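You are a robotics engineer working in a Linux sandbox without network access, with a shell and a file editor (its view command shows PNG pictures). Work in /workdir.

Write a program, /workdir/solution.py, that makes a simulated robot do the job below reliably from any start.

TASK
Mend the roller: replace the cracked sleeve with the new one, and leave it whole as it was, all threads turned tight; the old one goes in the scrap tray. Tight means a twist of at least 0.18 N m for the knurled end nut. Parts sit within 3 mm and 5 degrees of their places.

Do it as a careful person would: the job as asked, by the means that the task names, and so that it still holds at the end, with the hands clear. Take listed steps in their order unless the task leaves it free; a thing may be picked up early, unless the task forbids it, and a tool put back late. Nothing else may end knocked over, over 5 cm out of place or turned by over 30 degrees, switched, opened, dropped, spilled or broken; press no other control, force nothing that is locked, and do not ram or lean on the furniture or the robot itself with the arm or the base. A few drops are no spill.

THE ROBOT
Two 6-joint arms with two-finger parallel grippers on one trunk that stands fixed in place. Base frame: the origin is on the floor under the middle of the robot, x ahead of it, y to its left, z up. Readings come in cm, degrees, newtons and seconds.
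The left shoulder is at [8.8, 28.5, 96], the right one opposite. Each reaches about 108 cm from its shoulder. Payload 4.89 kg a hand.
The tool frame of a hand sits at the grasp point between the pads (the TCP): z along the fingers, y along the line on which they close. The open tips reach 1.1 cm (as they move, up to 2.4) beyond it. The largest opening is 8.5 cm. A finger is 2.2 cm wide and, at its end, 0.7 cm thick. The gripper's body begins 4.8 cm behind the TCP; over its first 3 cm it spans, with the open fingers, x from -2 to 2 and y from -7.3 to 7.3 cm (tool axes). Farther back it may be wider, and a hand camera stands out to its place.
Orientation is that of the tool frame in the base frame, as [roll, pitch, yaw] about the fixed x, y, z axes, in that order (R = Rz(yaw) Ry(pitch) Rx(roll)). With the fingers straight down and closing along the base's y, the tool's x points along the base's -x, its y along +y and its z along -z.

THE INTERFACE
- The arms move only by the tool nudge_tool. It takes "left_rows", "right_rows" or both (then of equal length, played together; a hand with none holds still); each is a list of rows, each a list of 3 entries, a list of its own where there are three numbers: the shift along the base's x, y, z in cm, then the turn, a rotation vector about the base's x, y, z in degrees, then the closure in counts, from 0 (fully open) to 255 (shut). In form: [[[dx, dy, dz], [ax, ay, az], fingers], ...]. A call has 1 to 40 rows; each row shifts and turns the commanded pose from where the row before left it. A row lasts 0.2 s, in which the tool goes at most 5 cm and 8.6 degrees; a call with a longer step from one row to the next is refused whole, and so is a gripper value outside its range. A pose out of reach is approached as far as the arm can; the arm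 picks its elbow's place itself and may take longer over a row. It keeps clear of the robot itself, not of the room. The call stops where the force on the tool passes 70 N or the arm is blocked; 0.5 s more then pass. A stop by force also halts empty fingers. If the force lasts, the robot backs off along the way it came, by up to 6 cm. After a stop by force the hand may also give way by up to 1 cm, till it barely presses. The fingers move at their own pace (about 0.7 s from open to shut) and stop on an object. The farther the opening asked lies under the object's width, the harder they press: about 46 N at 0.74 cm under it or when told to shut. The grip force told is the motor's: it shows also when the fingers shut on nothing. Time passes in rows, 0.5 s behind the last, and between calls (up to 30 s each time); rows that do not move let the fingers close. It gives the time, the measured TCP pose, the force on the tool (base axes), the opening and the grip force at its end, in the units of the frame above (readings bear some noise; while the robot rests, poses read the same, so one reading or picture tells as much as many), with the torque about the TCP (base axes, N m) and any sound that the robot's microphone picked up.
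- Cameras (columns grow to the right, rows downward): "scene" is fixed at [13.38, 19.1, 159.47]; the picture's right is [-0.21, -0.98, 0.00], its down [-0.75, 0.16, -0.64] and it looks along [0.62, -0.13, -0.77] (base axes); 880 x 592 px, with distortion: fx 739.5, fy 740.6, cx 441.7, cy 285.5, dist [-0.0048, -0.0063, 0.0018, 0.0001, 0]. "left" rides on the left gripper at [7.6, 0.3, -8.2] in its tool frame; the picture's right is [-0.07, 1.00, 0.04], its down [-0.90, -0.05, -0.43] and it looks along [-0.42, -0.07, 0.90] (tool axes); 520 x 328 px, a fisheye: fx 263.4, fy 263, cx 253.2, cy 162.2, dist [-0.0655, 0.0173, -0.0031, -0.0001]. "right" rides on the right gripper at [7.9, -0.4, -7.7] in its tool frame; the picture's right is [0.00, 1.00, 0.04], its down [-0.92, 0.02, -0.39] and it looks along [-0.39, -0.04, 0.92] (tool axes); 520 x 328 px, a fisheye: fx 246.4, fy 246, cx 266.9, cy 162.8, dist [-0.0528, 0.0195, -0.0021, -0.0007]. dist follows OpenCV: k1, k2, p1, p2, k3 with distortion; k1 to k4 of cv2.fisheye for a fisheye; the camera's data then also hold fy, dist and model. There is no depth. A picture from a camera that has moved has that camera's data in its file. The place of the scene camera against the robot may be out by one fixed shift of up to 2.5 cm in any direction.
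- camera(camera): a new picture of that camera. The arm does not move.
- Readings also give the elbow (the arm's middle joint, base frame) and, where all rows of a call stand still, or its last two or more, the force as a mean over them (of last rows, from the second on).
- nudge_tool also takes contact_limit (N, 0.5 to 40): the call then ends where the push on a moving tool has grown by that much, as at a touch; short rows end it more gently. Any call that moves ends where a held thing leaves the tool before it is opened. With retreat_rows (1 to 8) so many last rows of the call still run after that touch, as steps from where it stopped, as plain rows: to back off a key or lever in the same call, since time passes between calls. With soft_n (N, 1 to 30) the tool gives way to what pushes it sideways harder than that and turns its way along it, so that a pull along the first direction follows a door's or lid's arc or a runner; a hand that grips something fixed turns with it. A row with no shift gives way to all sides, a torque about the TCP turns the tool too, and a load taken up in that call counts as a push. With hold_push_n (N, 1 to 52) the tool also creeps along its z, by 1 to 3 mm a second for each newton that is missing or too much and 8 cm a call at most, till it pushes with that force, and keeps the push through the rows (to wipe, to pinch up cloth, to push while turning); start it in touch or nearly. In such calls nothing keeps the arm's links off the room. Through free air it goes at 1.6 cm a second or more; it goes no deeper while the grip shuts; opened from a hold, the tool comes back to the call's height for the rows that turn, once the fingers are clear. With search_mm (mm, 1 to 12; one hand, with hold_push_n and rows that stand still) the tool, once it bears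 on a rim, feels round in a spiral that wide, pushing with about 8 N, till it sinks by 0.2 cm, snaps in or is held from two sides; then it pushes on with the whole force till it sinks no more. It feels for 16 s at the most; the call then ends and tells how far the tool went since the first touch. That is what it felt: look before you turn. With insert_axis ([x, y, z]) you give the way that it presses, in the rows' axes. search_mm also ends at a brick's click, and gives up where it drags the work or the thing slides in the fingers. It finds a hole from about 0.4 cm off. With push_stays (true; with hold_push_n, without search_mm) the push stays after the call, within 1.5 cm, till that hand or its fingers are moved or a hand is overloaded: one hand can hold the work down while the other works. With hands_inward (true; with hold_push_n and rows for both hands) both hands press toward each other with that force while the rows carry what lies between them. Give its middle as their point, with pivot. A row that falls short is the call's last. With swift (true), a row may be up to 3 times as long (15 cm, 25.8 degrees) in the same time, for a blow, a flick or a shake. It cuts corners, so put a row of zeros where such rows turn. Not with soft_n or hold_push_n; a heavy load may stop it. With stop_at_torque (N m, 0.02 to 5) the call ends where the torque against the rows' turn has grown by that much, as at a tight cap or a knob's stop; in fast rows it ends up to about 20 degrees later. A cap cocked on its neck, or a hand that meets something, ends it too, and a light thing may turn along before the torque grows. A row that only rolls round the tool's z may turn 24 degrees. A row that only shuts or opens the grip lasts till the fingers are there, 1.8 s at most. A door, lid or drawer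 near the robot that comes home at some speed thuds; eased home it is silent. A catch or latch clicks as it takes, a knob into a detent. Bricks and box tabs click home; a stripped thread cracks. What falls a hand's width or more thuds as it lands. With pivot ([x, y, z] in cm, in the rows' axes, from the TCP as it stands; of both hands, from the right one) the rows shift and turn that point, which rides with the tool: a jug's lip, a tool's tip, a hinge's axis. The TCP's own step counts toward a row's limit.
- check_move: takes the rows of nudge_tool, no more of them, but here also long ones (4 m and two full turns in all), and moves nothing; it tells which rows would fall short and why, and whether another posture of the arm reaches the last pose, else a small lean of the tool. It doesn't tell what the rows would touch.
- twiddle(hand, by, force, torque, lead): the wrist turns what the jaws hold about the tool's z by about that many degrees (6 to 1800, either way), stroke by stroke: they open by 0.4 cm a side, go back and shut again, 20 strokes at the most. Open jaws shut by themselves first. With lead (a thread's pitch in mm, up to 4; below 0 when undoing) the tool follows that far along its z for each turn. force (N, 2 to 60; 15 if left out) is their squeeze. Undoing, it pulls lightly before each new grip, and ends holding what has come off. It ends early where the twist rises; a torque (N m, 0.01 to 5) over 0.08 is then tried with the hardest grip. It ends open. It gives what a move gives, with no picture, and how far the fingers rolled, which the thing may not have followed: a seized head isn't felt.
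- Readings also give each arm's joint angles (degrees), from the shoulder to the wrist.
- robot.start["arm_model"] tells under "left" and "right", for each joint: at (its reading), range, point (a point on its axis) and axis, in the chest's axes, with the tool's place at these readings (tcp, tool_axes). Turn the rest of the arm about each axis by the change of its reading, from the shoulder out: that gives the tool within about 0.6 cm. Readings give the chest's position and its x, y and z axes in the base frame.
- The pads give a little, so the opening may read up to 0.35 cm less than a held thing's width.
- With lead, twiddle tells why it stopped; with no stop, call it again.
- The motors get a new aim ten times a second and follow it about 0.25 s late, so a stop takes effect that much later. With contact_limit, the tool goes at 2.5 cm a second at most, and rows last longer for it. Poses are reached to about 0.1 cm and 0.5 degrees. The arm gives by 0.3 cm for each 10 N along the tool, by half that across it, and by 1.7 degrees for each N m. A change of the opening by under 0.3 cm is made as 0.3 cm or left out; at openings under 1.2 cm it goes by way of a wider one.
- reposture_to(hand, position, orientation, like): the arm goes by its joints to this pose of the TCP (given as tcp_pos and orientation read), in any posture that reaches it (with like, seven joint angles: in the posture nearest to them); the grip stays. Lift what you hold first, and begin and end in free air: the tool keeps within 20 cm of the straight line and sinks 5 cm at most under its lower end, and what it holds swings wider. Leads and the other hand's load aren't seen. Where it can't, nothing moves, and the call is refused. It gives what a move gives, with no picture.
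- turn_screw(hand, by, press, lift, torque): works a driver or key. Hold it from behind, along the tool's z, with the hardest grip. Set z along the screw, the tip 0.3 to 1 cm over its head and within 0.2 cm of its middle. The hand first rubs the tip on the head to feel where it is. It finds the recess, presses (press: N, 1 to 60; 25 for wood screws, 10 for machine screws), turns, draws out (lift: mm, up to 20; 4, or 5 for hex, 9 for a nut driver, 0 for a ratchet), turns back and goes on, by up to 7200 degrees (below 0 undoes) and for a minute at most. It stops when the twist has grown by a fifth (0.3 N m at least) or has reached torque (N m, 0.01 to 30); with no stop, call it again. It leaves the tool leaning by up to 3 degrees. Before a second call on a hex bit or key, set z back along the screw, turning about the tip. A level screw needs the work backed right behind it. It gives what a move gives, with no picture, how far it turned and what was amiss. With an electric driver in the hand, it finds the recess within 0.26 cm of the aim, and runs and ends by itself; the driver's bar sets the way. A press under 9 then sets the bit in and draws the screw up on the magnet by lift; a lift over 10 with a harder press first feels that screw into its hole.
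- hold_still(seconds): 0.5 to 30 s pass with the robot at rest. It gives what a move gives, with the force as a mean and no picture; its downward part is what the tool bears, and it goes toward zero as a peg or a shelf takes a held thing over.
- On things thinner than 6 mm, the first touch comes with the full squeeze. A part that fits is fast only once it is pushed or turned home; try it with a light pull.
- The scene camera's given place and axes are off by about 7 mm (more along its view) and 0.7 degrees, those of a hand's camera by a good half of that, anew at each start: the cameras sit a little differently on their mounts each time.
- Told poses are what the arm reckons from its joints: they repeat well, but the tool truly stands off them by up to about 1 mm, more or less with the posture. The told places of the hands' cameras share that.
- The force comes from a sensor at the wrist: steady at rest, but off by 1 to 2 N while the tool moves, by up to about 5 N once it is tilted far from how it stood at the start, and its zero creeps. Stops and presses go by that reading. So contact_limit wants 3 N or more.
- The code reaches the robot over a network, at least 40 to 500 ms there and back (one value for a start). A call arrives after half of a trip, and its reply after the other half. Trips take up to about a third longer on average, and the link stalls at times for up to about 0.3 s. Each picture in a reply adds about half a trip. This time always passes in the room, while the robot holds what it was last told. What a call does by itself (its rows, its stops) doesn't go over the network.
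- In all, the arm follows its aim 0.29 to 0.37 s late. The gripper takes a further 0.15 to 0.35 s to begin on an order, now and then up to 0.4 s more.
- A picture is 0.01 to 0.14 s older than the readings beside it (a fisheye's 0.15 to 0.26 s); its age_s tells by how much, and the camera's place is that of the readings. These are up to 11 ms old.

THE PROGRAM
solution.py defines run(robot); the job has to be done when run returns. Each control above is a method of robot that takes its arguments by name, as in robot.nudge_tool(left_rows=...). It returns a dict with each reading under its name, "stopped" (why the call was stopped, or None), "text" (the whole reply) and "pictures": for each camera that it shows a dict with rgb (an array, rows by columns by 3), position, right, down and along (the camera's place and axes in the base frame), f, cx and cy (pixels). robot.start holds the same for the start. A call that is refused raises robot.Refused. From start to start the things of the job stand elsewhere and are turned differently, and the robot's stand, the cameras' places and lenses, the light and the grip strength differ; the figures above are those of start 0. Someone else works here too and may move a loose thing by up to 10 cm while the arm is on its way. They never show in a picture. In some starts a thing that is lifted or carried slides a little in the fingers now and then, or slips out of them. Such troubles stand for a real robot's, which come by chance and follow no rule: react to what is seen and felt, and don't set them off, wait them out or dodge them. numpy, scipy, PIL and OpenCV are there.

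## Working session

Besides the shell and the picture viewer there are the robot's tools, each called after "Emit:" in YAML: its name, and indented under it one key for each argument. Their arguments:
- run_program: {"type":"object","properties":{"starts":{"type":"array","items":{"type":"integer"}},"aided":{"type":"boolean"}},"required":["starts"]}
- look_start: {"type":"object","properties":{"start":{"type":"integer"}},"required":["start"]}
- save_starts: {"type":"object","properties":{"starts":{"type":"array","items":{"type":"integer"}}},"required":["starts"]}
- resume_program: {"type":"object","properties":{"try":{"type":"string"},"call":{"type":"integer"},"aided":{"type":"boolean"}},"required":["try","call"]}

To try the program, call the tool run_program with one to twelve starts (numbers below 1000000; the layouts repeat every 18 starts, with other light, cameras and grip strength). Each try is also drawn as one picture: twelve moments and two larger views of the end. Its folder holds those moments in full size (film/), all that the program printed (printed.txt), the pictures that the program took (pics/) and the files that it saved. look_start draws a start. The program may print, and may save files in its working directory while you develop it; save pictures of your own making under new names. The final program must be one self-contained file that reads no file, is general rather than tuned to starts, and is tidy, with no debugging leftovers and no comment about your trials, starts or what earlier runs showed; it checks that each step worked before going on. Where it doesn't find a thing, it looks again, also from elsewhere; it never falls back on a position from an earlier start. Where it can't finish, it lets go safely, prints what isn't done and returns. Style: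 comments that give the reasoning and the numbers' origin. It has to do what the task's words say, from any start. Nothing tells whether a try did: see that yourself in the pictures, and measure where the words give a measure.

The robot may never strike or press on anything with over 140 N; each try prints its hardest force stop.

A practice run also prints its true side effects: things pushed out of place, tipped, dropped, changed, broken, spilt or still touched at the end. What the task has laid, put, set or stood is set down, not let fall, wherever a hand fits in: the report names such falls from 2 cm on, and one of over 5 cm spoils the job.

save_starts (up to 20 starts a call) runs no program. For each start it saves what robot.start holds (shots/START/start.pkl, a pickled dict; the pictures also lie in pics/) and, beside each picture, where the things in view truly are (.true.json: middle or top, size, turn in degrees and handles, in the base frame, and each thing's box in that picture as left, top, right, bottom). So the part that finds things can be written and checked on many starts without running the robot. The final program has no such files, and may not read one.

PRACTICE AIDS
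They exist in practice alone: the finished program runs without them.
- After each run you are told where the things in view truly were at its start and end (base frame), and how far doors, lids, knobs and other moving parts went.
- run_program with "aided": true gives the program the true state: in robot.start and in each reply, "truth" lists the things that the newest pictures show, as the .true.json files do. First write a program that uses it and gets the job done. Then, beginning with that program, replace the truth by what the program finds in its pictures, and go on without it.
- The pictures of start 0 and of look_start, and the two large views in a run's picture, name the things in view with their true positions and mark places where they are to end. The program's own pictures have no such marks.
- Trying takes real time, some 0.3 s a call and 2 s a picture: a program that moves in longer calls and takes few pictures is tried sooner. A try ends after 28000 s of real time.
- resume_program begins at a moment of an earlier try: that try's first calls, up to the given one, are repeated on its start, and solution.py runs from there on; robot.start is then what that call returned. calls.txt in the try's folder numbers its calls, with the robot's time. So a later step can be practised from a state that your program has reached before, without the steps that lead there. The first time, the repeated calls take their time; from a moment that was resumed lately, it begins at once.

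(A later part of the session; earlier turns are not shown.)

```bash
cd /workdir && ls -la . src dev runs && wc -l src/*.py && cat src/00_head.py src/10_picture.py src/20_arm.py
```

```text
.:
total 56
drwxr-xr-x  8 agent agent  4096 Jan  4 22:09 .
drwxr-xr-x 22 root  root   4096 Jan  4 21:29 ..
drwxr-xr-x  2 agent agent  4096 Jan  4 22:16 dev
drwxr-xr-x  2 agent agent  4096 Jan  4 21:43 pics
drwxr-xr-x 10 agent agent  4096 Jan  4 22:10 runs
drwxr-xr-x 38 agent agent  4096 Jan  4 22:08 shots
-rw-r--r--  1 agent agent 22539 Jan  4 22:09 solution.py
drwxr-xr-x  2 agent agent  4096 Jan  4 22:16 src
drwxr-xr-x  3 agent agent  4096 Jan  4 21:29 start0

dev:
total 68
drwxr-xr-x 2 agent agent 4096 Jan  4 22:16 .
drwxr-xr-x 8 agent agent 4096 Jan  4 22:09 ..
-rw-r--r-- 1 agent agent 2677 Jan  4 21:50 base.py
-rw-r--r-- 1 agent agent  113 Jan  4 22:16 build.sh
-rw-r--r-- 1 agent agent  870 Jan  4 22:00 cam.py
-rw-r--r-- 1 agent agent 1338 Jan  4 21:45 e1.py
-rw-r--r-- 1 agent agent 1534 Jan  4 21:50 e2.py
-rw-r--r-- 1 agent agent 1099 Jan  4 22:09 e3.py
-rw-r--r-- 1 agent agent 1617 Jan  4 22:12 lib.py
-rw-r--r-- 1 agent agent 1577 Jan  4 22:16 main_dev.py
-rw-r--r-- 1 agent agent  858 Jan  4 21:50 mont.py
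-rw-r--r-- 1 agent agent 1728 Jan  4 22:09 rec.py
-rw-r--r-- 1 agent agent  886 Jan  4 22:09 t1.py
-rw-r--r-- 1 agent agent  529 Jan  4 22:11 t2.py
-rw-r--r-- 1 agent agent  950 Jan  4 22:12 t3.py
-rw-r--r-- 1 agent agent 1108 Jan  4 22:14 t4.py
-rw-r--r-- 1 agent agent 1282 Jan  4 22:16 t5.py

runs:
total 40
drwxr-xr-x 10 agent agent 4096 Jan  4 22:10 .
drwxr-xr-x  8 agent agent 4096 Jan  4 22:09 ..
drwxr-xr-x  4 agent agent 4096 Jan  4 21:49 002_start0
drwxr-xr-x  4 agent agent 4096 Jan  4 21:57 003_start0
drwxr-xr-x  4 agent agent 4096 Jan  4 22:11 005_start12
drwxr-xr-x  4 agent agent 4096 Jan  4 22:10 005_start15
drwxr-xr-x  4 agent agent 4096 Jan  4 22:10 005_start2
drwxr-xr-x  4 agent agent 4096 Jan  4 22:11 005_start29
drwxr-xr-x  4 agent agent 4096 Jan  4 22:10 005_start8
drwxr-xr-x  4 agent agent 4096 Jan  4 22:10 005_start9

src:
total 96
drwxr-xr-x 2 agent agent  4096 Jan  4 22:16 .
drwxr-xr-x 8 agent agent  4096 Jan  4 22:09 ..
-rw-r--r-- 1 agent agent   370 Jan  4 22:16 00_head.py
-rw-r--r-- 1 agent agent  6159 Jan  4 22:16 10_picture.py
-rw-r--r-- 1 agent agent  5929 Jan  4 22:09 20_arm.py
-rw-r--r-- 1 agent agent  2454 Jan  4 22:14 30_spot.py
-rw-r--r-- 1 agent agent  3443 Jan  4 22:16 35_calib.py
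-rw-r--r-- 1 agent agent 11515 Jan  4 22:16 40_outline.py
-rw-r--r-- 1 agent agent  6194 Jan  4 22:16 45_room.py
-rw-r--r-- 1 agent agent  2478 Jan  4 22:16 47_measure.py
-rw-r--r-- 1 agent agent  6703 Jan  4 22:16 50_hand.py
-rw-r--r-- 1 agent agent  8960 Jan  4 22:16 60_bench.py
-rw-r--r-- 1 agent agent 15766 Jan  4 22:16 70_job.py
   17 src/00_head.py
  135 src/10_picture.py
  107 src/20_arm.py
   42 src/30_spot.py
   66 src/35_calib.py
  209 src/40_outline.py
  114 src/45_room.py
   49 src/47_measure.py
  140 src/50_hand.py
  156 src/60_bench.py
  303 src/70_job.py
 1338 total
"""Replace the cracked sleeve of the spindle roller."""

import itertools
import time
from collections import namedtuple
from functools import cached_property

import cv2
import numpy as np
from scipy import ndimage
from scipy.optimize import least_squares
from scipy.spatial import cKDTree
from scipy.spatial.transform import Rotation

UP = np.array([0.0, 0.0, 1.0])


# --------------------------------------------------------------------------- pictures


def unit(v):
    return v / np.maximum(np.linalg.norm(v, axis=-1, keepdims=True), 1e-12)


def heading(degrees):
    """Level unit vector(s) at an azimuth."""
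    a = np.radians(degrees)
    return np.stack([np.cos(a), np.sin(a), np.zeros_like(a)], -1)


def azimuth(v):
    return np.degrees(np.arctan2(v[..., 1], v[..., 0]))


def wrap(degrees):
    return (degrees + 180.0) % 360.0 - 180.0


def at_height(point, z):
    return np.array([point[0], point[1], z], float)


def level_grid(centre, radius, step):
    """A square grid of points round centre, at its height: rows along x, columns along y."""
    ticks = np.arange(-round(radius / step), round(radius / step) + 1) * step
    x, y = np.meshgrid(ticks, ticks, indexing="ij")
    return np.stack([x, y, np.zeros_like(x)], -1) + centre


def sample(image, pixels):
    """Bilinear values of an image at an array of (column, row) pairs of any shape."""
    flat = np.asarray(pixels, np.float32).reshape(-1, 2)
    # cv2.remap takes maps of under 32767 a side, so the list is folded into a block.
    block = np.pad(flat, ((0, 256 - len(flat) % 256), (0, 0))).reshape(-1, 256, 2)
    values = cv2.remap(image, block, None, cv2.INTER_LINEAR, borderMode=cv2.BORDER_REPLICATE)
    return values.reshape(-1, *image.shape[2:])[:len(flat)].reshape(*pixels.shape[:-1], *image.shape[2:])


def ramp(value, low, high):
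    return np.clip((value - low) / (high - low), 0.0, 1.0)


class Picture:
    """One camera picture with its lens, its place, and the fingers that hide part of it."""

    def __init__(self, data, tool=None):
        self.data = data
        self.rgb = np.asarray(data["rgb"], np.uint8)
        self.tool = tool  # (TCP, tool axes, opening) of the hand that carries the camera
        self.told_position = np.array(data["position"], float)
        self.told_axes = Rotation.from_matrix([data["right"], data["down"], data["along"]]).as_matrix()
        self.focal = np.array([data["f"], data.get("fy", data["f"])])
        self.middle = np.array([data["cx"], data["cy"]])
        self.dist = np.array(data.get("dist", np.zeros(5)), float)
        self.fisheye = data.get("model") == "fisheye"
        self.remount(np.zeros(6))

    def remount(self, mount):
        """Apply the mount's error: a shift (cm) and a turn (radians) in the camera's own axes."""
        self.position = self.told_position + mount[:3] @ self.told_axes
        self.axes = Rotation.from_rotvec(mount[3:]).as_matrix() @ self.told_axes
        self.__dict__.pop("open_view", None)

    def project(self, points):
        q = (points - self.position) @ self.axes.T
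        d = self.dist
        if self.fisheye:
            r = np.hypot(q[..., 0], q[..., 1]) + 1e-9
            angle = np.arctan2(r, q[..., 2])
            a2 = np.minimum(angle, 1.4) ** 2  # the lens polynomial folds back outside the view
            xy = q[..., :2] * (angle * (1 + a2 * (d[0] + a2 * (d[1] + a2 * (d[2] + a2 * d[3])))) / r)[..., None]
        else:
            xy = q[..., :2] / np.maximum(q[..., 2:], 1e-3)
            x, y = np.clip(xy[..., 0], -1, 1), np.clip(xy[..., 1], -1, 1)
            r2 = x * x + y * y
            xy = xy * (1 + r2 * (d[0] + r2 * (d[1] + r2 * d[4])))[..., None] + np.stack(
                [2 * d[2] * x * y + d[3] * (r2 + 2 * x * x), d[2] * (r2 + 2 * y * y) + 2 * d[3] * x * y], -1)
        return xy * self.focal + self.middle

    def bearings(self, pixels):
        """Unit rays, in the camera's axes, through pixels."""
        xy = ((pixels - self.middle) / self.focal).reshape(-1, 1, 2)
        undistort = cv2.fisheye.undistortPoints if self.fisheye else cv2.undistortPoints
        xy = undistort(xy, np.eye(3), self.dist).reshape(-1, 2)
        return unit(np.c_[xy, np.ones(len(xy))])

    @cached_property
    def open_view(self):
        """1 where a pixel shows the room: not the frame's edge, the fisheye's dark rim or the own fingers."""
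        rows, columns = self.rgb.shape[:2]
        mask = np.zeros((rows, columns), np.uint8)
        mask[2:-2, 2:-2] = 1
        if self.fisheye:
            v, u = np.mgrid[:rows, :columns]
            mask[np.hypot(u - self.middle[0], v - self.middle[1]) > 0.48 * columns] = 0
        if self.tool is not None:
            tcp, axes, opening = self.tool
            for corners in finger_blocks(opening):
                outline = self.project(tcp + corners @ axes.T).round().astype(np.int32)
                cv2.fillConvexPoly(mask, cv2.convexHull(outline), 0)
        return mask.astype(np.float32)

    def shows(self, pixels):
        return sample(self.open_view, pixels) > 0.99

    @cached_property
    def smooth(self):
        """The picture with its grain calmed, for edge finding."""
        return cv2.GaussianBlur(self.rgb.astype(np.float32), (0, 0), 0.6)

    @cached_property
    def colours(self):
        """How much each pixel belongs (0 to 1) to each colour that the job's things have."""
        # The colour cast is taken from the bright, nearly grey pixels: the table and the leaflet.
        pixels = self.smooth[::4, ::4].reshape(-1, 3) + 1
        pixels = pixels[pixels.min(1) > 70]
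        cast = np.ones(3, np.float32)
        for tolerance in (0.3, 0.15, 0.08):
            even = pixels / cast
            grey = pixels[np.ptp(even, axis=1) < tolerance * even.max(1)]
            if len(grey) > 50:
                cast = np.median(grey / grey.mean(1, keepdims=True), 0)
        hue, sat, value = cv2.split(cv2.cvtColor(self.smooth / cast / 255, cv2.COLOR_RGB2HSV))

        def band(middle, half_width, least_sat):
            return (ramp(-abs(wrap(hue - middle)), -half_width - 6, -half_width)
                    * ramp(sat, least_sat - 0.15, least_sat) * ramp(value, 0.08, 0.16))

        return {"blue": band(218, 24, 0.45), "bright blue": band(218, 24, 0.65), "red": band(0, 16, 0.55),
                "wood": band(24, 16, 0.55), "brass": band(46, 12, 0.45),
                "black": ramp(-value, -0.42, -0.28) * ramp(-sat * value, -0.14, -0.07),
                "grey": ramp(-sat, -0.18, -0.10) * ramp(value, 0.2, 0.3)}


# --------------------------------------------------------------------------- the arms' shape

# Every grip keeps the closing line level, so a pose is a point and two angles (degrees): the fingers lean
# by `lean` from straight down toward the azimuth `az`, and the hand's camera looks toward that azimuth.
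Pose = namedtuple("Pose", "point az lean")

FULL_OPENING = 8.5
PALM = 4.8  # the gripper's body begins this far behind the TCP
FINGER_HALF_WIDTH = 1.1


def tool_axes(az, lean):
    """The tool's x, y and z as columns, for one pose or for arrays of them."""
    ahead, lean = heading(az), np.radians(lean)[..., None]
    z = np.sin(lean) * ahead - np.cos(lean) * UP
    x = -np.cos(lean) * ahead - np.sin(lean) * UP
    return np.stack([x, np.cross(z, x), z], -1)


def shifted(pose, shift):
    return pose._replace(point=pose.point + shift)


def tip_reach(opening):
    """How far the tips reach past the TCP: they swing on 5.7 cm links, from 1.1 cm open to 2.4 cm shut."""
    return np.sqrt(5.7 ** 2 - (opening / 2 - 0.6) ** 2) - 3.28


def finger_blocks(opening):
    """Corners, in the tool frame, of boxes round each finger's pad and its linkage."""
    inner, tip = opening / 2, tip_reach(opening)
    for side in (-1, 1):
        pad = itertools.product((-1.2, 1.2), (inner - 0.05, inner + 1.2), (tip + 0.1, tip - 3.9))
        knuckle = itertools.product((-2.1, 2.1), (inner - 0.1, inner + 3.4), (tip - 3.4, tip - 5.5))
        root = itertools.product((-2.1, 2.1), (min(inner, 1.0), 7.3), (-8.0,))
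        yield np.array(list(pad)) * (1, side, 1)
        yield np.array([*knuckle, *root]) * (1, side, 1)


class ArmShape:
    """Reach and bulk of one arm, in the elbow-up posture in which it starts."""

    def __init__(self, start, side):
        model = start["arm_model"][side]
        points = np.array(model["point"]) + start["chest position"]
        self.base, shoulder, _, elbow, wrist1, wrist2, flange = points
        across, tool_z = unit(wrist2 - wrist1), np.array(model["tool_axes"])[2]
        tcp = np.array(model["tcp"]) + start["chest position"]
        self.inward = np.sign(np.cross(flange - self.base, across)[2])
        self.offset = (wrist2 - self.base) @ across
        self.shoulder_offset = np.linalg.norm(shoulder - self.base)
        self.upper = np.linalg.norm(np.cross(elbow - shoulder, across))
        self.fore = np.linalg.norm(wrist1 - elbow)
        self.wrist = (np.linalg.norm(wrist2 - wrist1), np.linalg.norm(np.cross(flange - wrist2, tool_z)),
                      abs((tcp - wrist2) @ tool_z))

    def solve(self, point, az, lean):
        """Closed-form posture for arrays of poses: the joints' places, the wrist's roll, the reach to spare."""
        axes = tool_axes(az, lean)
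        wrist3 = point - self.wrist[2] * axes[..., 2]
        out = wrist3 - self.base
        radius = np.maximum(np.hypot(out[..., 0], out[..., 1]), self.offset + 1)
        plane = azimuth(out) - self.inward * np.degrees(np.arcsin(self.offset / radius))
        left = heading(plane + 90)
        link = np.cross(axes[..., 2], left)
        upright = np.linalg.norm(link, axis=-1)  # 0 where the wrist is singular
        link = unit(link)
        wrist2 = wrist3 - self.wrist[1] * link
        across = self.inward * left
        wrist1 = wrist2 - self.wrist[0] * across
        shoulder = self.base + (self.offset - self.wrist[0]) * across
        span = np.linalg.norm(wrist1 - shoulder, axis=-1, keepdims=True)
        along = (span ** 2 + self.upper ** 2 - self.fore ** 2) / (2 * span)
        line = (wrist1 - shoulder) / span
        elbow = shoulder + along * line + np.sqrt(np.maximum(self.upper ** 2 - along ** 2, 0)) * np.cross(line, left)
        roll = np.degrees(np.arctan2(-np.sum(link * axes[..., 1], -1), -np.sum(link * axes[..., 0], -1)))
        # Usable: 1 cm short of a straight elbow, not folded up, and 30 degrees off the wrist's singularity.
        spare = np.minimum.reduce([self.upper + self.fore - 1 - span[..., 0], span[..., 0] - 25,
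                                   radius - 25, 50 * (upright - 0.5)])
        return dict(axes=axes, across=across, shoulder=shoulder, elbow=elbow, wrist1=wrist1, wrist2=wrist2,
                    wrist3=wrist3, link=link, plane=plane, roll=roll, spare=spare)

    def spheres(self, point, az, lean, opening):
        """Spheres that cover the hand and the arm: centres (pose, sphere, xyz), radii, and the posture.

        The first 8 are the fingers'. The links' radii (4.3 to 5.5 cm), the camera (a 2.5 cm cube) and the
        box across from it (5.4 cm out) are measured in pictures of the robot.
        """
        j = self.solve(point, az, lean)
        inner, tip = opening / 2, tip_reach(opening)
        hand = np.array([(0, side * y, z, r) for y, z, r in
                         [(inner + 0.3, tip - 0.9, 1.1), (inner + 0.6, tip - 2.7, 1.2),
                          (inner + 1.5, tip - 5.3, 2.0), (0.6 * inner + 2.7, -7.0, 2.3)] for side in (-1, 1)]
                        + [(0, 0, -7.5, 2.8), (8.5, 0, -9.4, 2.2), (5.5, 0, -11, 1.5), (-3.6, 0, -10, 2.8),
                           *[(0, 0, z, 4.3) for z in (-12, -15, -18, -21, -24, -26.5)]])
        centres = [point[:, None] + np.einsum("nij,kj->nki", j["axes"], hand[:, :3])]
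        radii = list(hand[:, 3])
        upper_side = (self.shoulder_offset - self.offset + self.wrist[0]) * j["across"]
        for a, b, count, radius in [(j["wrist3"], j["wrist2"] - 2.5 * j["link"], 5, 4.3),
                                    (j["wrist2"], j["wrist1"] - 2.5 * j["across"], 6, 4.3),
                                    (j["wrist1"], j["elbow"], 11, 4.5),
                                    (j["elbow"] + upper_side, j["shoulder"] + upper_side, 8, 5.5)]:
            centres.append(a[:, None] + np.linspace(0, 1, count)[:, None] * (b - a)[:, None])
            radii += [radius] * count
        return np.concatenate(centres, 1), np.array(radii), j
```

```bash
cd /workdir && cat src/30_spot.py src/35_calib.py src/40_outline.py
```

```text
# --------------------------------------------------------------------------- finding things roughly

# Colour patterns of the standing things: (colour, weight, points), each point as (sideways, toward the
# camera, up) in cm from the thing's foot. A negative weight marks where that colour must end.
ROLLER_PATTERN = [
    ("blue", 1, [(0, 1.5, 2), (-3, 1, 0.5), (3, 1, 0.5), (0, 3.2, 0.5)]),
    ("wood", 1, [(s, 1.8, z) for s in (-1.3, 1.3) for z in (8, 10, 12)]),
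    ("wood", 1, [(0, 1.1, 17.5), (0, 1.1, 19.3)]),
    ("wood", -1, [(s, 0, z) for s in (-3.6, 3.6) for z in (8, 12)]),
    ("blue", -1, [(-7.5, 0, 0), (7.5, 0, 0), (0, 7.5, 0)])]
SLEEVE_PATTERN = [
    ("bright blue", 1, [(s, 1.6, z) for s in (-1.6, 0, 1.6) for z in (1, 4, 6.5)] + [(-1.6, -1, 7.7), (1.6, -1, 7.7)]),
    ("blue", -1, [(s, 0, z) for s in (-3.3, 3.3) for z in (0.5, 4, 7.5)] + [(0, 3.6, 0), (0, -3.8, 7.7)])]
TRAY_PATTERN = [
    ("red", 1, [(*heading(a)[:2] * r, 1.5) for a in range(0, 360, 45) for r in (2.5, 4.8)]),
    ("grey", 1, [(*heading(a)[:2] * 11, 1.5) for a in range(0, 360, 30)])]


def pattern_map(picture, pattern, feet):
    """How well (0 to 1) the picture shows the pattern standing at each foot point; NaN where it is hidden."""
    toward = unit((picture.position - feet) * (1, 1, 0))
    frame = np.stack([np.cross(UP, toward), toward, np.broadcast_to(UP, toward.shape)], -2)
    score = np.ones(feet.shape[:-1])
    for colour, weight, points in pattern:
        pixels = picture.project(feet[..., None, :] + np.array(points, float) @ frame)
        shown = picture.shows(pixels)
        share = (sample(picture.colours[colour], pixels) * shown).sum(-1) / np.maximum(shown.sum(-1), 1)
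        score *= np.where(shown.mean(-1) >= 0.5, 0.1 + 0.9 * share, np.nan) if weight > 0 else 1 - 0.9 * share
    return score


def spot(pictures, pattern, centre, radius, step=0.8):
    """The foot point within a square round centre that the pictures agree on best, and its score."""
    feet = level_grid(centre, radius, step)
    maps = np.array([pattern_map(picture, pattern, feet) for picture in pictures])
    seen = np.isfinite(maps).sum(0)
    # A place that only few of the pictures show counts less: a drawing can fool one view, but not several.
    score = np.nansum(maps, 0) / np.maximum(seen, min(2, len(pictures)))
    best = np.unravel_index(ndimage.gaussian_filter(score, 0.6 / step).argmax(), score.shape)
    return feet[best], score[best]


# --------------------------------------------------------------------------- a hand camera's mount


class Matches:
    """Spots that pairs of pictures from one hand camera have in common."""

    def __init__(self, pictures):
        self.pictures = pictures
        sift = cv2.SIFT_create(1200, contrastThreshold=0.012, enable_precise_upscale=True)
        found = []
        for picture in pictures:
            # 12 px of margin: the fingers' outline is itself off by the mount's error.
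            mask = cv2.erode(picture.open_view.astype(np.uint8), np.ones((25, 25), np.uint8))
            keys, looks = sift.detectAndCompute(cv2.cvtColor(picture.rgb, cv2.COLOR_RGB2GRAY), mask)
            found.append((picture.bearings(np.array([k.pt for k in keys])), unit(np.sqrt(looks))))
        views, bearings = [], []
        for i, j in itertools.combinations(range(len(pictures)), 2):
            a, b = found[i][0] @ pictures[i].axes, found[j][0] @ pictures[j].axes
            baseline = pictures[j].position - pictures[i].position
            # Only spots whose rays nearly meet are compared; 1.2 cm and 0.03 rad cover the mount's error.
            miss = abs(unit(np.cross(a, baseline)) @ b.T)
            distance = np.sqrt(np.maximum(2 - 2 * found[i][1] @ found[j][1].T, 0))
            distance[miss > 0.03 + min(1.2 / np.linalg.norm(baseline), 0.05)] = 2
            best, (first, second) = distance.argmin(1), np.partition(distance, 1, axis=1)[:, :2].T
            good = np.flatnonzero((first < np.minimum(0.8 * second, 0.5))
                                  & (distance.argmin(0)[best] == np.arange(len(a))))
            views += [(i, j)] * len(good)
            bearings.append(np.stack([found[i][0][good], found[j][0][best[good]]], 1))
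        self.views, self.bearings = np.array(views), np.concatenate(bearings)

    def meet(self):
        """Where each pair of rays passes closest, by how many pixels they miss, and the sine between them."""
        origins = np.array([p.position for p in self.pictures])[self.views]
        rays = np.einsum("nki,nkij->nkj", self.bearings, np.array([p.axes for p in self.pictures])[self.views])
        baseline = origins[:, 1] - origins[:, 0]
        normal = np.cross(rays[:, 0], rays[:, 1])
        spans = np.cross(baseline[:, None], rays)
        miss = np.sum(normal * baseline, 1) / np.sqrt(np.sum(spans ** 2, (1, 2))) * self.pictures[0].focal[0]
        depth = np.sum(spans[:, 1] * normal, 1) / np.sum(normal ** 2 + 1e-12, 1)
        return origins[:, 0] + depth[:, None] * rays[:, 0], miss, np.linalg.norm(normal, axis=1) * np.sign(depth)

    def remount(self, mount):
        for picture in self.pictures:
            picture.remount(mount)

    def misses(self, mount):
        """The rays' misses with this mount, and the mount against its stated spread (0.3 cm, 0.4 degrees)."""
        self.remount(mount)
        return np.r_[self.meet()[1], 0.1 * mount / MOUNT_SPREAD]

    def best_mount(self):
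        mount = np.zeros(6)
        for tolerance in (3.0, 1.0, 0.4):
            mount = least_squares(self.misses, mount, loss="cauchy", f_scale=tolerance, x_scale=MOUNT_SPREAD).x
        self.remount(mount)
        return mount

    def cloud(self):
        """The well measured spots, in the base frame."""
        points, miss, sine = self.meet()
        return points[(abs(miss) < 0.7) & (sine > 0.12)]


MOUNT_SPREAD = np.array([0.3] * 3 + [np.radians(0.4)] * 3)


# --------------------------------------------------------------------------- the parts and their outlines

# Every part is a turned shape: (radius, height) corners in cm from its foot up, at the size at which the
# roller stands 23 cm high. They are measured in close pictures; the size of a start is one fitted factor.
# A third entry marks a corner that shows as a line even where it is not the outline.
PROFILES = {
    "socket": [(1.85, 0.6), (1.85, 3.6)],
    "shoulder": [(2.2, 6.1), (2.2, 6.5), (2.1, 6.6)],
    "shaft": [(0.5, 6.6), (0.5, 21.2), (0.4, 21.3), (0.4, 22.5), (0.32, 22.6)],
    "old sleeve": [(2.35, 0), (2.5, 0.15), (2.5, 7.85), (2.35, 8.0), (0.6, 8.0, 1)],
    "new sleeve": [(2.35, 0), (2.5, 0.15), (2.5, 7.85), (2.35, 8.0), (0.95, 8.0, 1), (0.6, 8.0, 1)],
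    "flange": [(2.1, 0), (2.2, 0.1), (2.2, 0.4), (2.1, 0.5), (1.1, 0.5), (1.1, 1.2), (1.0, 1.3), (0.6, 1.3, 1)],
    "collar": [(0.9, 0), (1.0, 0.1), (1.0, 0.8), (0.9, 0.9), (0.6, 0.9, 1)],
    "handle": [(1.0, 0), (1.2, 1.1), (1.28, 2.25), (1.24, 3.4), (1.1, 4.5), (0.6, 4.5, 1)],
    "nut": [(1.2, 0), (1.3, 0.1), (1.3, 1.4), (1.1, 1.7)],
}
# The height of each part's foot over the table in the whole roller, and of the spindle's tip.
SEATS = {"old sleeve": 6.6, "new sleeve": 6.6, "flange": 14.6, "collar": 15.9, "handle": 16.8, "nut": 21.3}
TIP_HEIGHT, ROLLER_HEIGHT = 22.6, 23.0


class Body(namedtuple("Body", "name centre axis size")):
    """A turned part in the room: its middle, the unit vector from its foot to its top, and the size factor."""

    @classmethod
    def standing(cls, name, foot, size):
        profile = PROFILES[name]
        return cls(name, foot + UP * size * (profile[0][1] + profile[-1][1]) / 2, UP, size)

    @property
    def profile(self):
        """(radius, height over the middle) of the corners, closed through the axis at both ends."""
        corners = np.array([corner[:2] for corner in PROFILES[self.name]])
        corners = np.array([(0, corners[0, 1]), *corners, (0, corners[-1, 1])])
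        return self.size * (corners - (0, (corners[0, 1] + corners[-1, 1]) / 2))

    @property
    def radius(self):
        return self.profile[:, 0].max()

    @property
    def length(self):
        return 2 * self.profile[-1, 1]

    def at(self, height):
        """The point on the axis at a nominal height over the foot."""
        return self.centre + self.axis * (height * self.size - self.length / 2)

    def moved(self, shift, turn=(0, 0, 0)):
        return self._replace(centre=self.centre + shift, axis=Rotation.from_rotvec(turn).apply(self.axis))

    def rings(self):
        """The profile's corners swept round the axis: (corner, 24 places, xyz)."""
        first = unit(np.cross(self.axis, np.eye(3)[abs(self.axis).argmin()]))
        spokes = heading(np.arange(24) * 15.0)[:, :2] @ np.array([first, np.cross(self.axis, first)])
        return self.centre + self.profile[:, :1, None] * spokes + self.profile[:, 1:, None] * self.axis

    def surface(self):
        """Points on the surface, at most 1 cm apart along it."""
        rings = self.rings()
        return np.concatenate([np.linspace(a, b, 2 + int(np.linalg.norm(b[0] - a[0])))[1:, ::2].reshape(-1, 3)
                               for a, b in zip(rings, rings[1:])])

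    def silhouette(self, picture):
        mask = np.zeros(picture.rgb.shape[:2], np.uint8)
        rings = picture.project(self.rings()).round().astype(np.int32)
        for a, b in zip(rings, rings[1:]):
            cv2.fillConvexPoly(mask, cv2.convexHull(np.concatenate([a, b])), 1)
        return mask

    def hides(self, points, eye):
        """Which points lie behind this body, tried at 20 places where each sight line passes the body."""
        sight, start = unit(eye - points), points - self.centre
        across = sight - np.outer(sight @ self.axis, self.axis)
        sine = np.maximum(np.linalg.norm(across, axis=1), 1e-3)
        cosine = np.where(abs(sight @ self.axis) < 1e-3, 1e-3, sight @ self.axis)
        nearest, level = -np.sum(start * across, 1) / sine ** 2, -(start @ self.axis) / cosine
        enter = np.maximum(np.maximum(nearest - self.radius / sine, level - self.length / 2 / abs(cosine)), 0)
        leave = np.minimum(nearest + self.radius / sine, level + self.length / 2 / abs(cosine))
        probes = start + np.linspace(enter, np.maximum(leave, enter), 22)[1:-1, :, None] * sight
        height = probes @ self.axis
        radii, heights = self.profile.T
        inside = np.sqrt(np.maximum(np.sum(probes ** 2, -1) - height ** 2, 0)) < np.interp(height, heights, radii) - 0.03
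        return inside.any(0) & (leave > enter + 0.05)

    def outline(self, eye, spacing):
        """Points, about `spacing` cm apart, and tangents of the lines that the body shows to an eye."""
        eye_height = (eye - self.centre) @ self.axis
        front = eye - self.centre - eye_height * self.axis
        eye_radius, front = np.linalg.norm(front), unit(front)
        side = np.cross(self.axis, front)
        corners = self.profile
        edges = np.diff(corners, axis=0)
        normals = unit(edges[:, ::-1] * (1, -1))
        points, tangents = [], []

        def facing(k, angle):
            return normals[k, 0] * (eye_radius * np.cos(angle) - corners[k, 0]) + normals[k, 1] * (
                eye_height - corners[k, 1]) > 0

        for k, marked in enumerate(PROFILES[self.name], 1):
            radius, height = corners[k]
            angle = np.linspace(0, 2 * np.pi, max(12, int(2 * np.pi * radius / spacing)), endpoint=False)
            below, above = facing(k - 1, angle), facing(k, angle)
            convex = normals[k - 1] @ edges[k] < 0
            angle = angle[below | above if len(marked) > 2 else (below != above) & convex, None]
            points.append(radius * (np.cos(angle) * front + np.sin(angle) * side) + height * self.axis)
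            tangents.append(np.cos(angle) * side - np.sin(angle) * front)
            if normals[k, 0] > 0.3:  # a wall: its two limbs, where it turns away from the eye
                cosine = (radius - normals[k, 1] / normals[k, 0] * (eye_height - height)) / (eye_radius + 1e-9)
                count = round(np.linalg.norm(edges[k]) / spacing) if abs(cosine) < 1 else 0
                along = corners[k] + (np.arange(count)[:, None] + 0.5) / max(count, 1) * edges[k]
                for sign in (-1, 1):
                    frame = np.array([cosine * front + sign * np.sqrt(abs(1 - cosine ** 2)) * side, self.axis])
                    points.append(along @ frame)
                    tangents.append(np.tile(unit(edges[k]) @ frame, (count, 1)))
        return self.centre + np.concatenate(points), np.concatenate(tangents)


def visible_outline(picture, body, others=()):
    """The body's outline points that the picture can show, and their unit normals in the picture."""
    spacing = 2.5 * np.linalg.norm(body.centre - picture.position) / picture.focal[0]  # a point every 2.5 px
    points, tangents = body.outline(picture.position, spacing)
    shown = picture.shows(picture.project(points))
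    for other in (body, *others):
        shown &= ~other.hides(points, picture.position)
    points, tangents = points[shown], tangents[shown]
    along = unit(picture.project(points + 0.01 * tangents) - picture.project(points))
    return points, along[:, ::-1] * (1, -1)


def contrast(picture, pixels, normals):
    """The change of colour across a pixel's width along the normals, against the brightness there."""
    a, b = sample(picture.smooth, pixels - normals / 2), sample(picture.smooth, pixels + normals / 2)
    return np.linalg.norm(a - b, axis=-1)


def find_edges(picture, pixels, normals, reach):
    """For each pixel the offset, within `reach` px along its normal, of the best edge, and a weight."""
    offsets = np.arange(-reach - 0.5, reach + 0.6, 0.5)
    strength = contrast(picture, pixels[:, None] + offsets[:, None] * normals[:, None], normals[:, None])
    before, here, after = strength[:, :-2], strength[:, 1:-1], strength[:, 2:]
    # Of two edges the nearer wins, unless the other is much stronger.
    rank = ((here >= before) & (here > after)) * np.sqrt(here) * np.exp(-0.7 * (offsets[1:-1] / reach) ** 2)
    best = (np.arange(len(pixels)), rank.argmax(1))
    before, here, after = before[best], here[best], after[best]
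    fine = 0.25 * (after - before) / np.maximum(2 * here - before - after, 1e-6)
    return offsets[1:-1][best[1]] + np.clip(fine, -0.25, 0.25), ramp(here, 4, 14) * (rank[best] > 0)


def carried(points, old, new):
    """Points on a body, after it has moved, turned or changed its size."""
    turn = np.cross(old.axis, new.axis)
    offsets = (points - old.centre) * (new.size / old.size)
    swing = np.cross(turn, offsets)
    return new.centre + offsets + swing + np.cross(turn, swing) / (1 + old.axis @ new.axis)


Fit = namedtuple("Fit", "values bodies support")


def fit_outlines(pictures, build, spread, others=(), reaches=(5, 3, 2), start=None, extra=None):
    """Fit the numbers from which build() makes bodies, so that their outlines lie on the pictures' edges.

    `spread` is how far each number may plausibly be from 0, and `extra` gives more residuals. The support
    is the share of the outline that has an edge within a pixel of it.
    """
    spread = np.array(spread, float)
    values = np.zeros(len(spread)) if start is None else np.array(start, float)
    support = 0.0
    for reach in reaches:
        bodies, sights = build(values), []
        for picture, (k, body) in itertools.product(pictures, enumerate(bodies)):
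            points, normals = visible_outline(picture, body, [*bodies[:k], *bodies[k + 1:], *others])
            if len(points):
                pixels = picture.project(points)
                offsets, weights = find_edges(picture, pixels, normals, reach)
                sights.append((picture, k, points, normals, pixels + offsets[:, None] * normals, weights))
        if sum(len(sight[2]) for sight in sights) < 15:
            return Fit(values, bodies, 0.0)
        weights = np.concatenate([sight[-1] for sight in sights])

        def gaps(trial):
            now = build(trial)
            return np.concatenate([np.sum((picture.project(carried(points, bodies[k], now[k])) - edges) * normals, 1)
                                   for picture, k, points, normals, edges, _ in sights]
                                  + ([extra(trial)] if extra else []))

        # One linear model a round is enough; the reweighting (Cauchy) drops edges of other things.
        steps = np.diag(spread * 1e-3)
        ahead = np.array([gaps(values + step) for step in steps])
        gap = left = gaps(values)
        slope = (ahead - gap).T / 1e-3
        trust = np.r_[weights, np.ones(len(gap) - len(weights))]
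        for tolerance in reach * np.array([0.8, 0.5, 0.35, 0.25, 0.25]):
            weighted = slope.T * (trust / (1 + (left / tolerance) ** 2))
            change = np.linalg.solve(weighted @ slope + np.eye(len(values)), -weighted @ gap - values / spread)
            left = gap + slope @ change
        values = values + change * spread
        support = float(np.mean(weights * (abs(left[:len(weights)]) < 1)))
    return Fit(values, build(values), support)


def roller_bodies(foot, size, stack):
    """The stand's socket, the spindle and the parts named in `stack`, each in its seat."""
    return [Body.standing(name, foot + UP * size * SEATS.get(name, 0), size)
            for name in ("socket", "shoulder", "shaft", *stack)]
```

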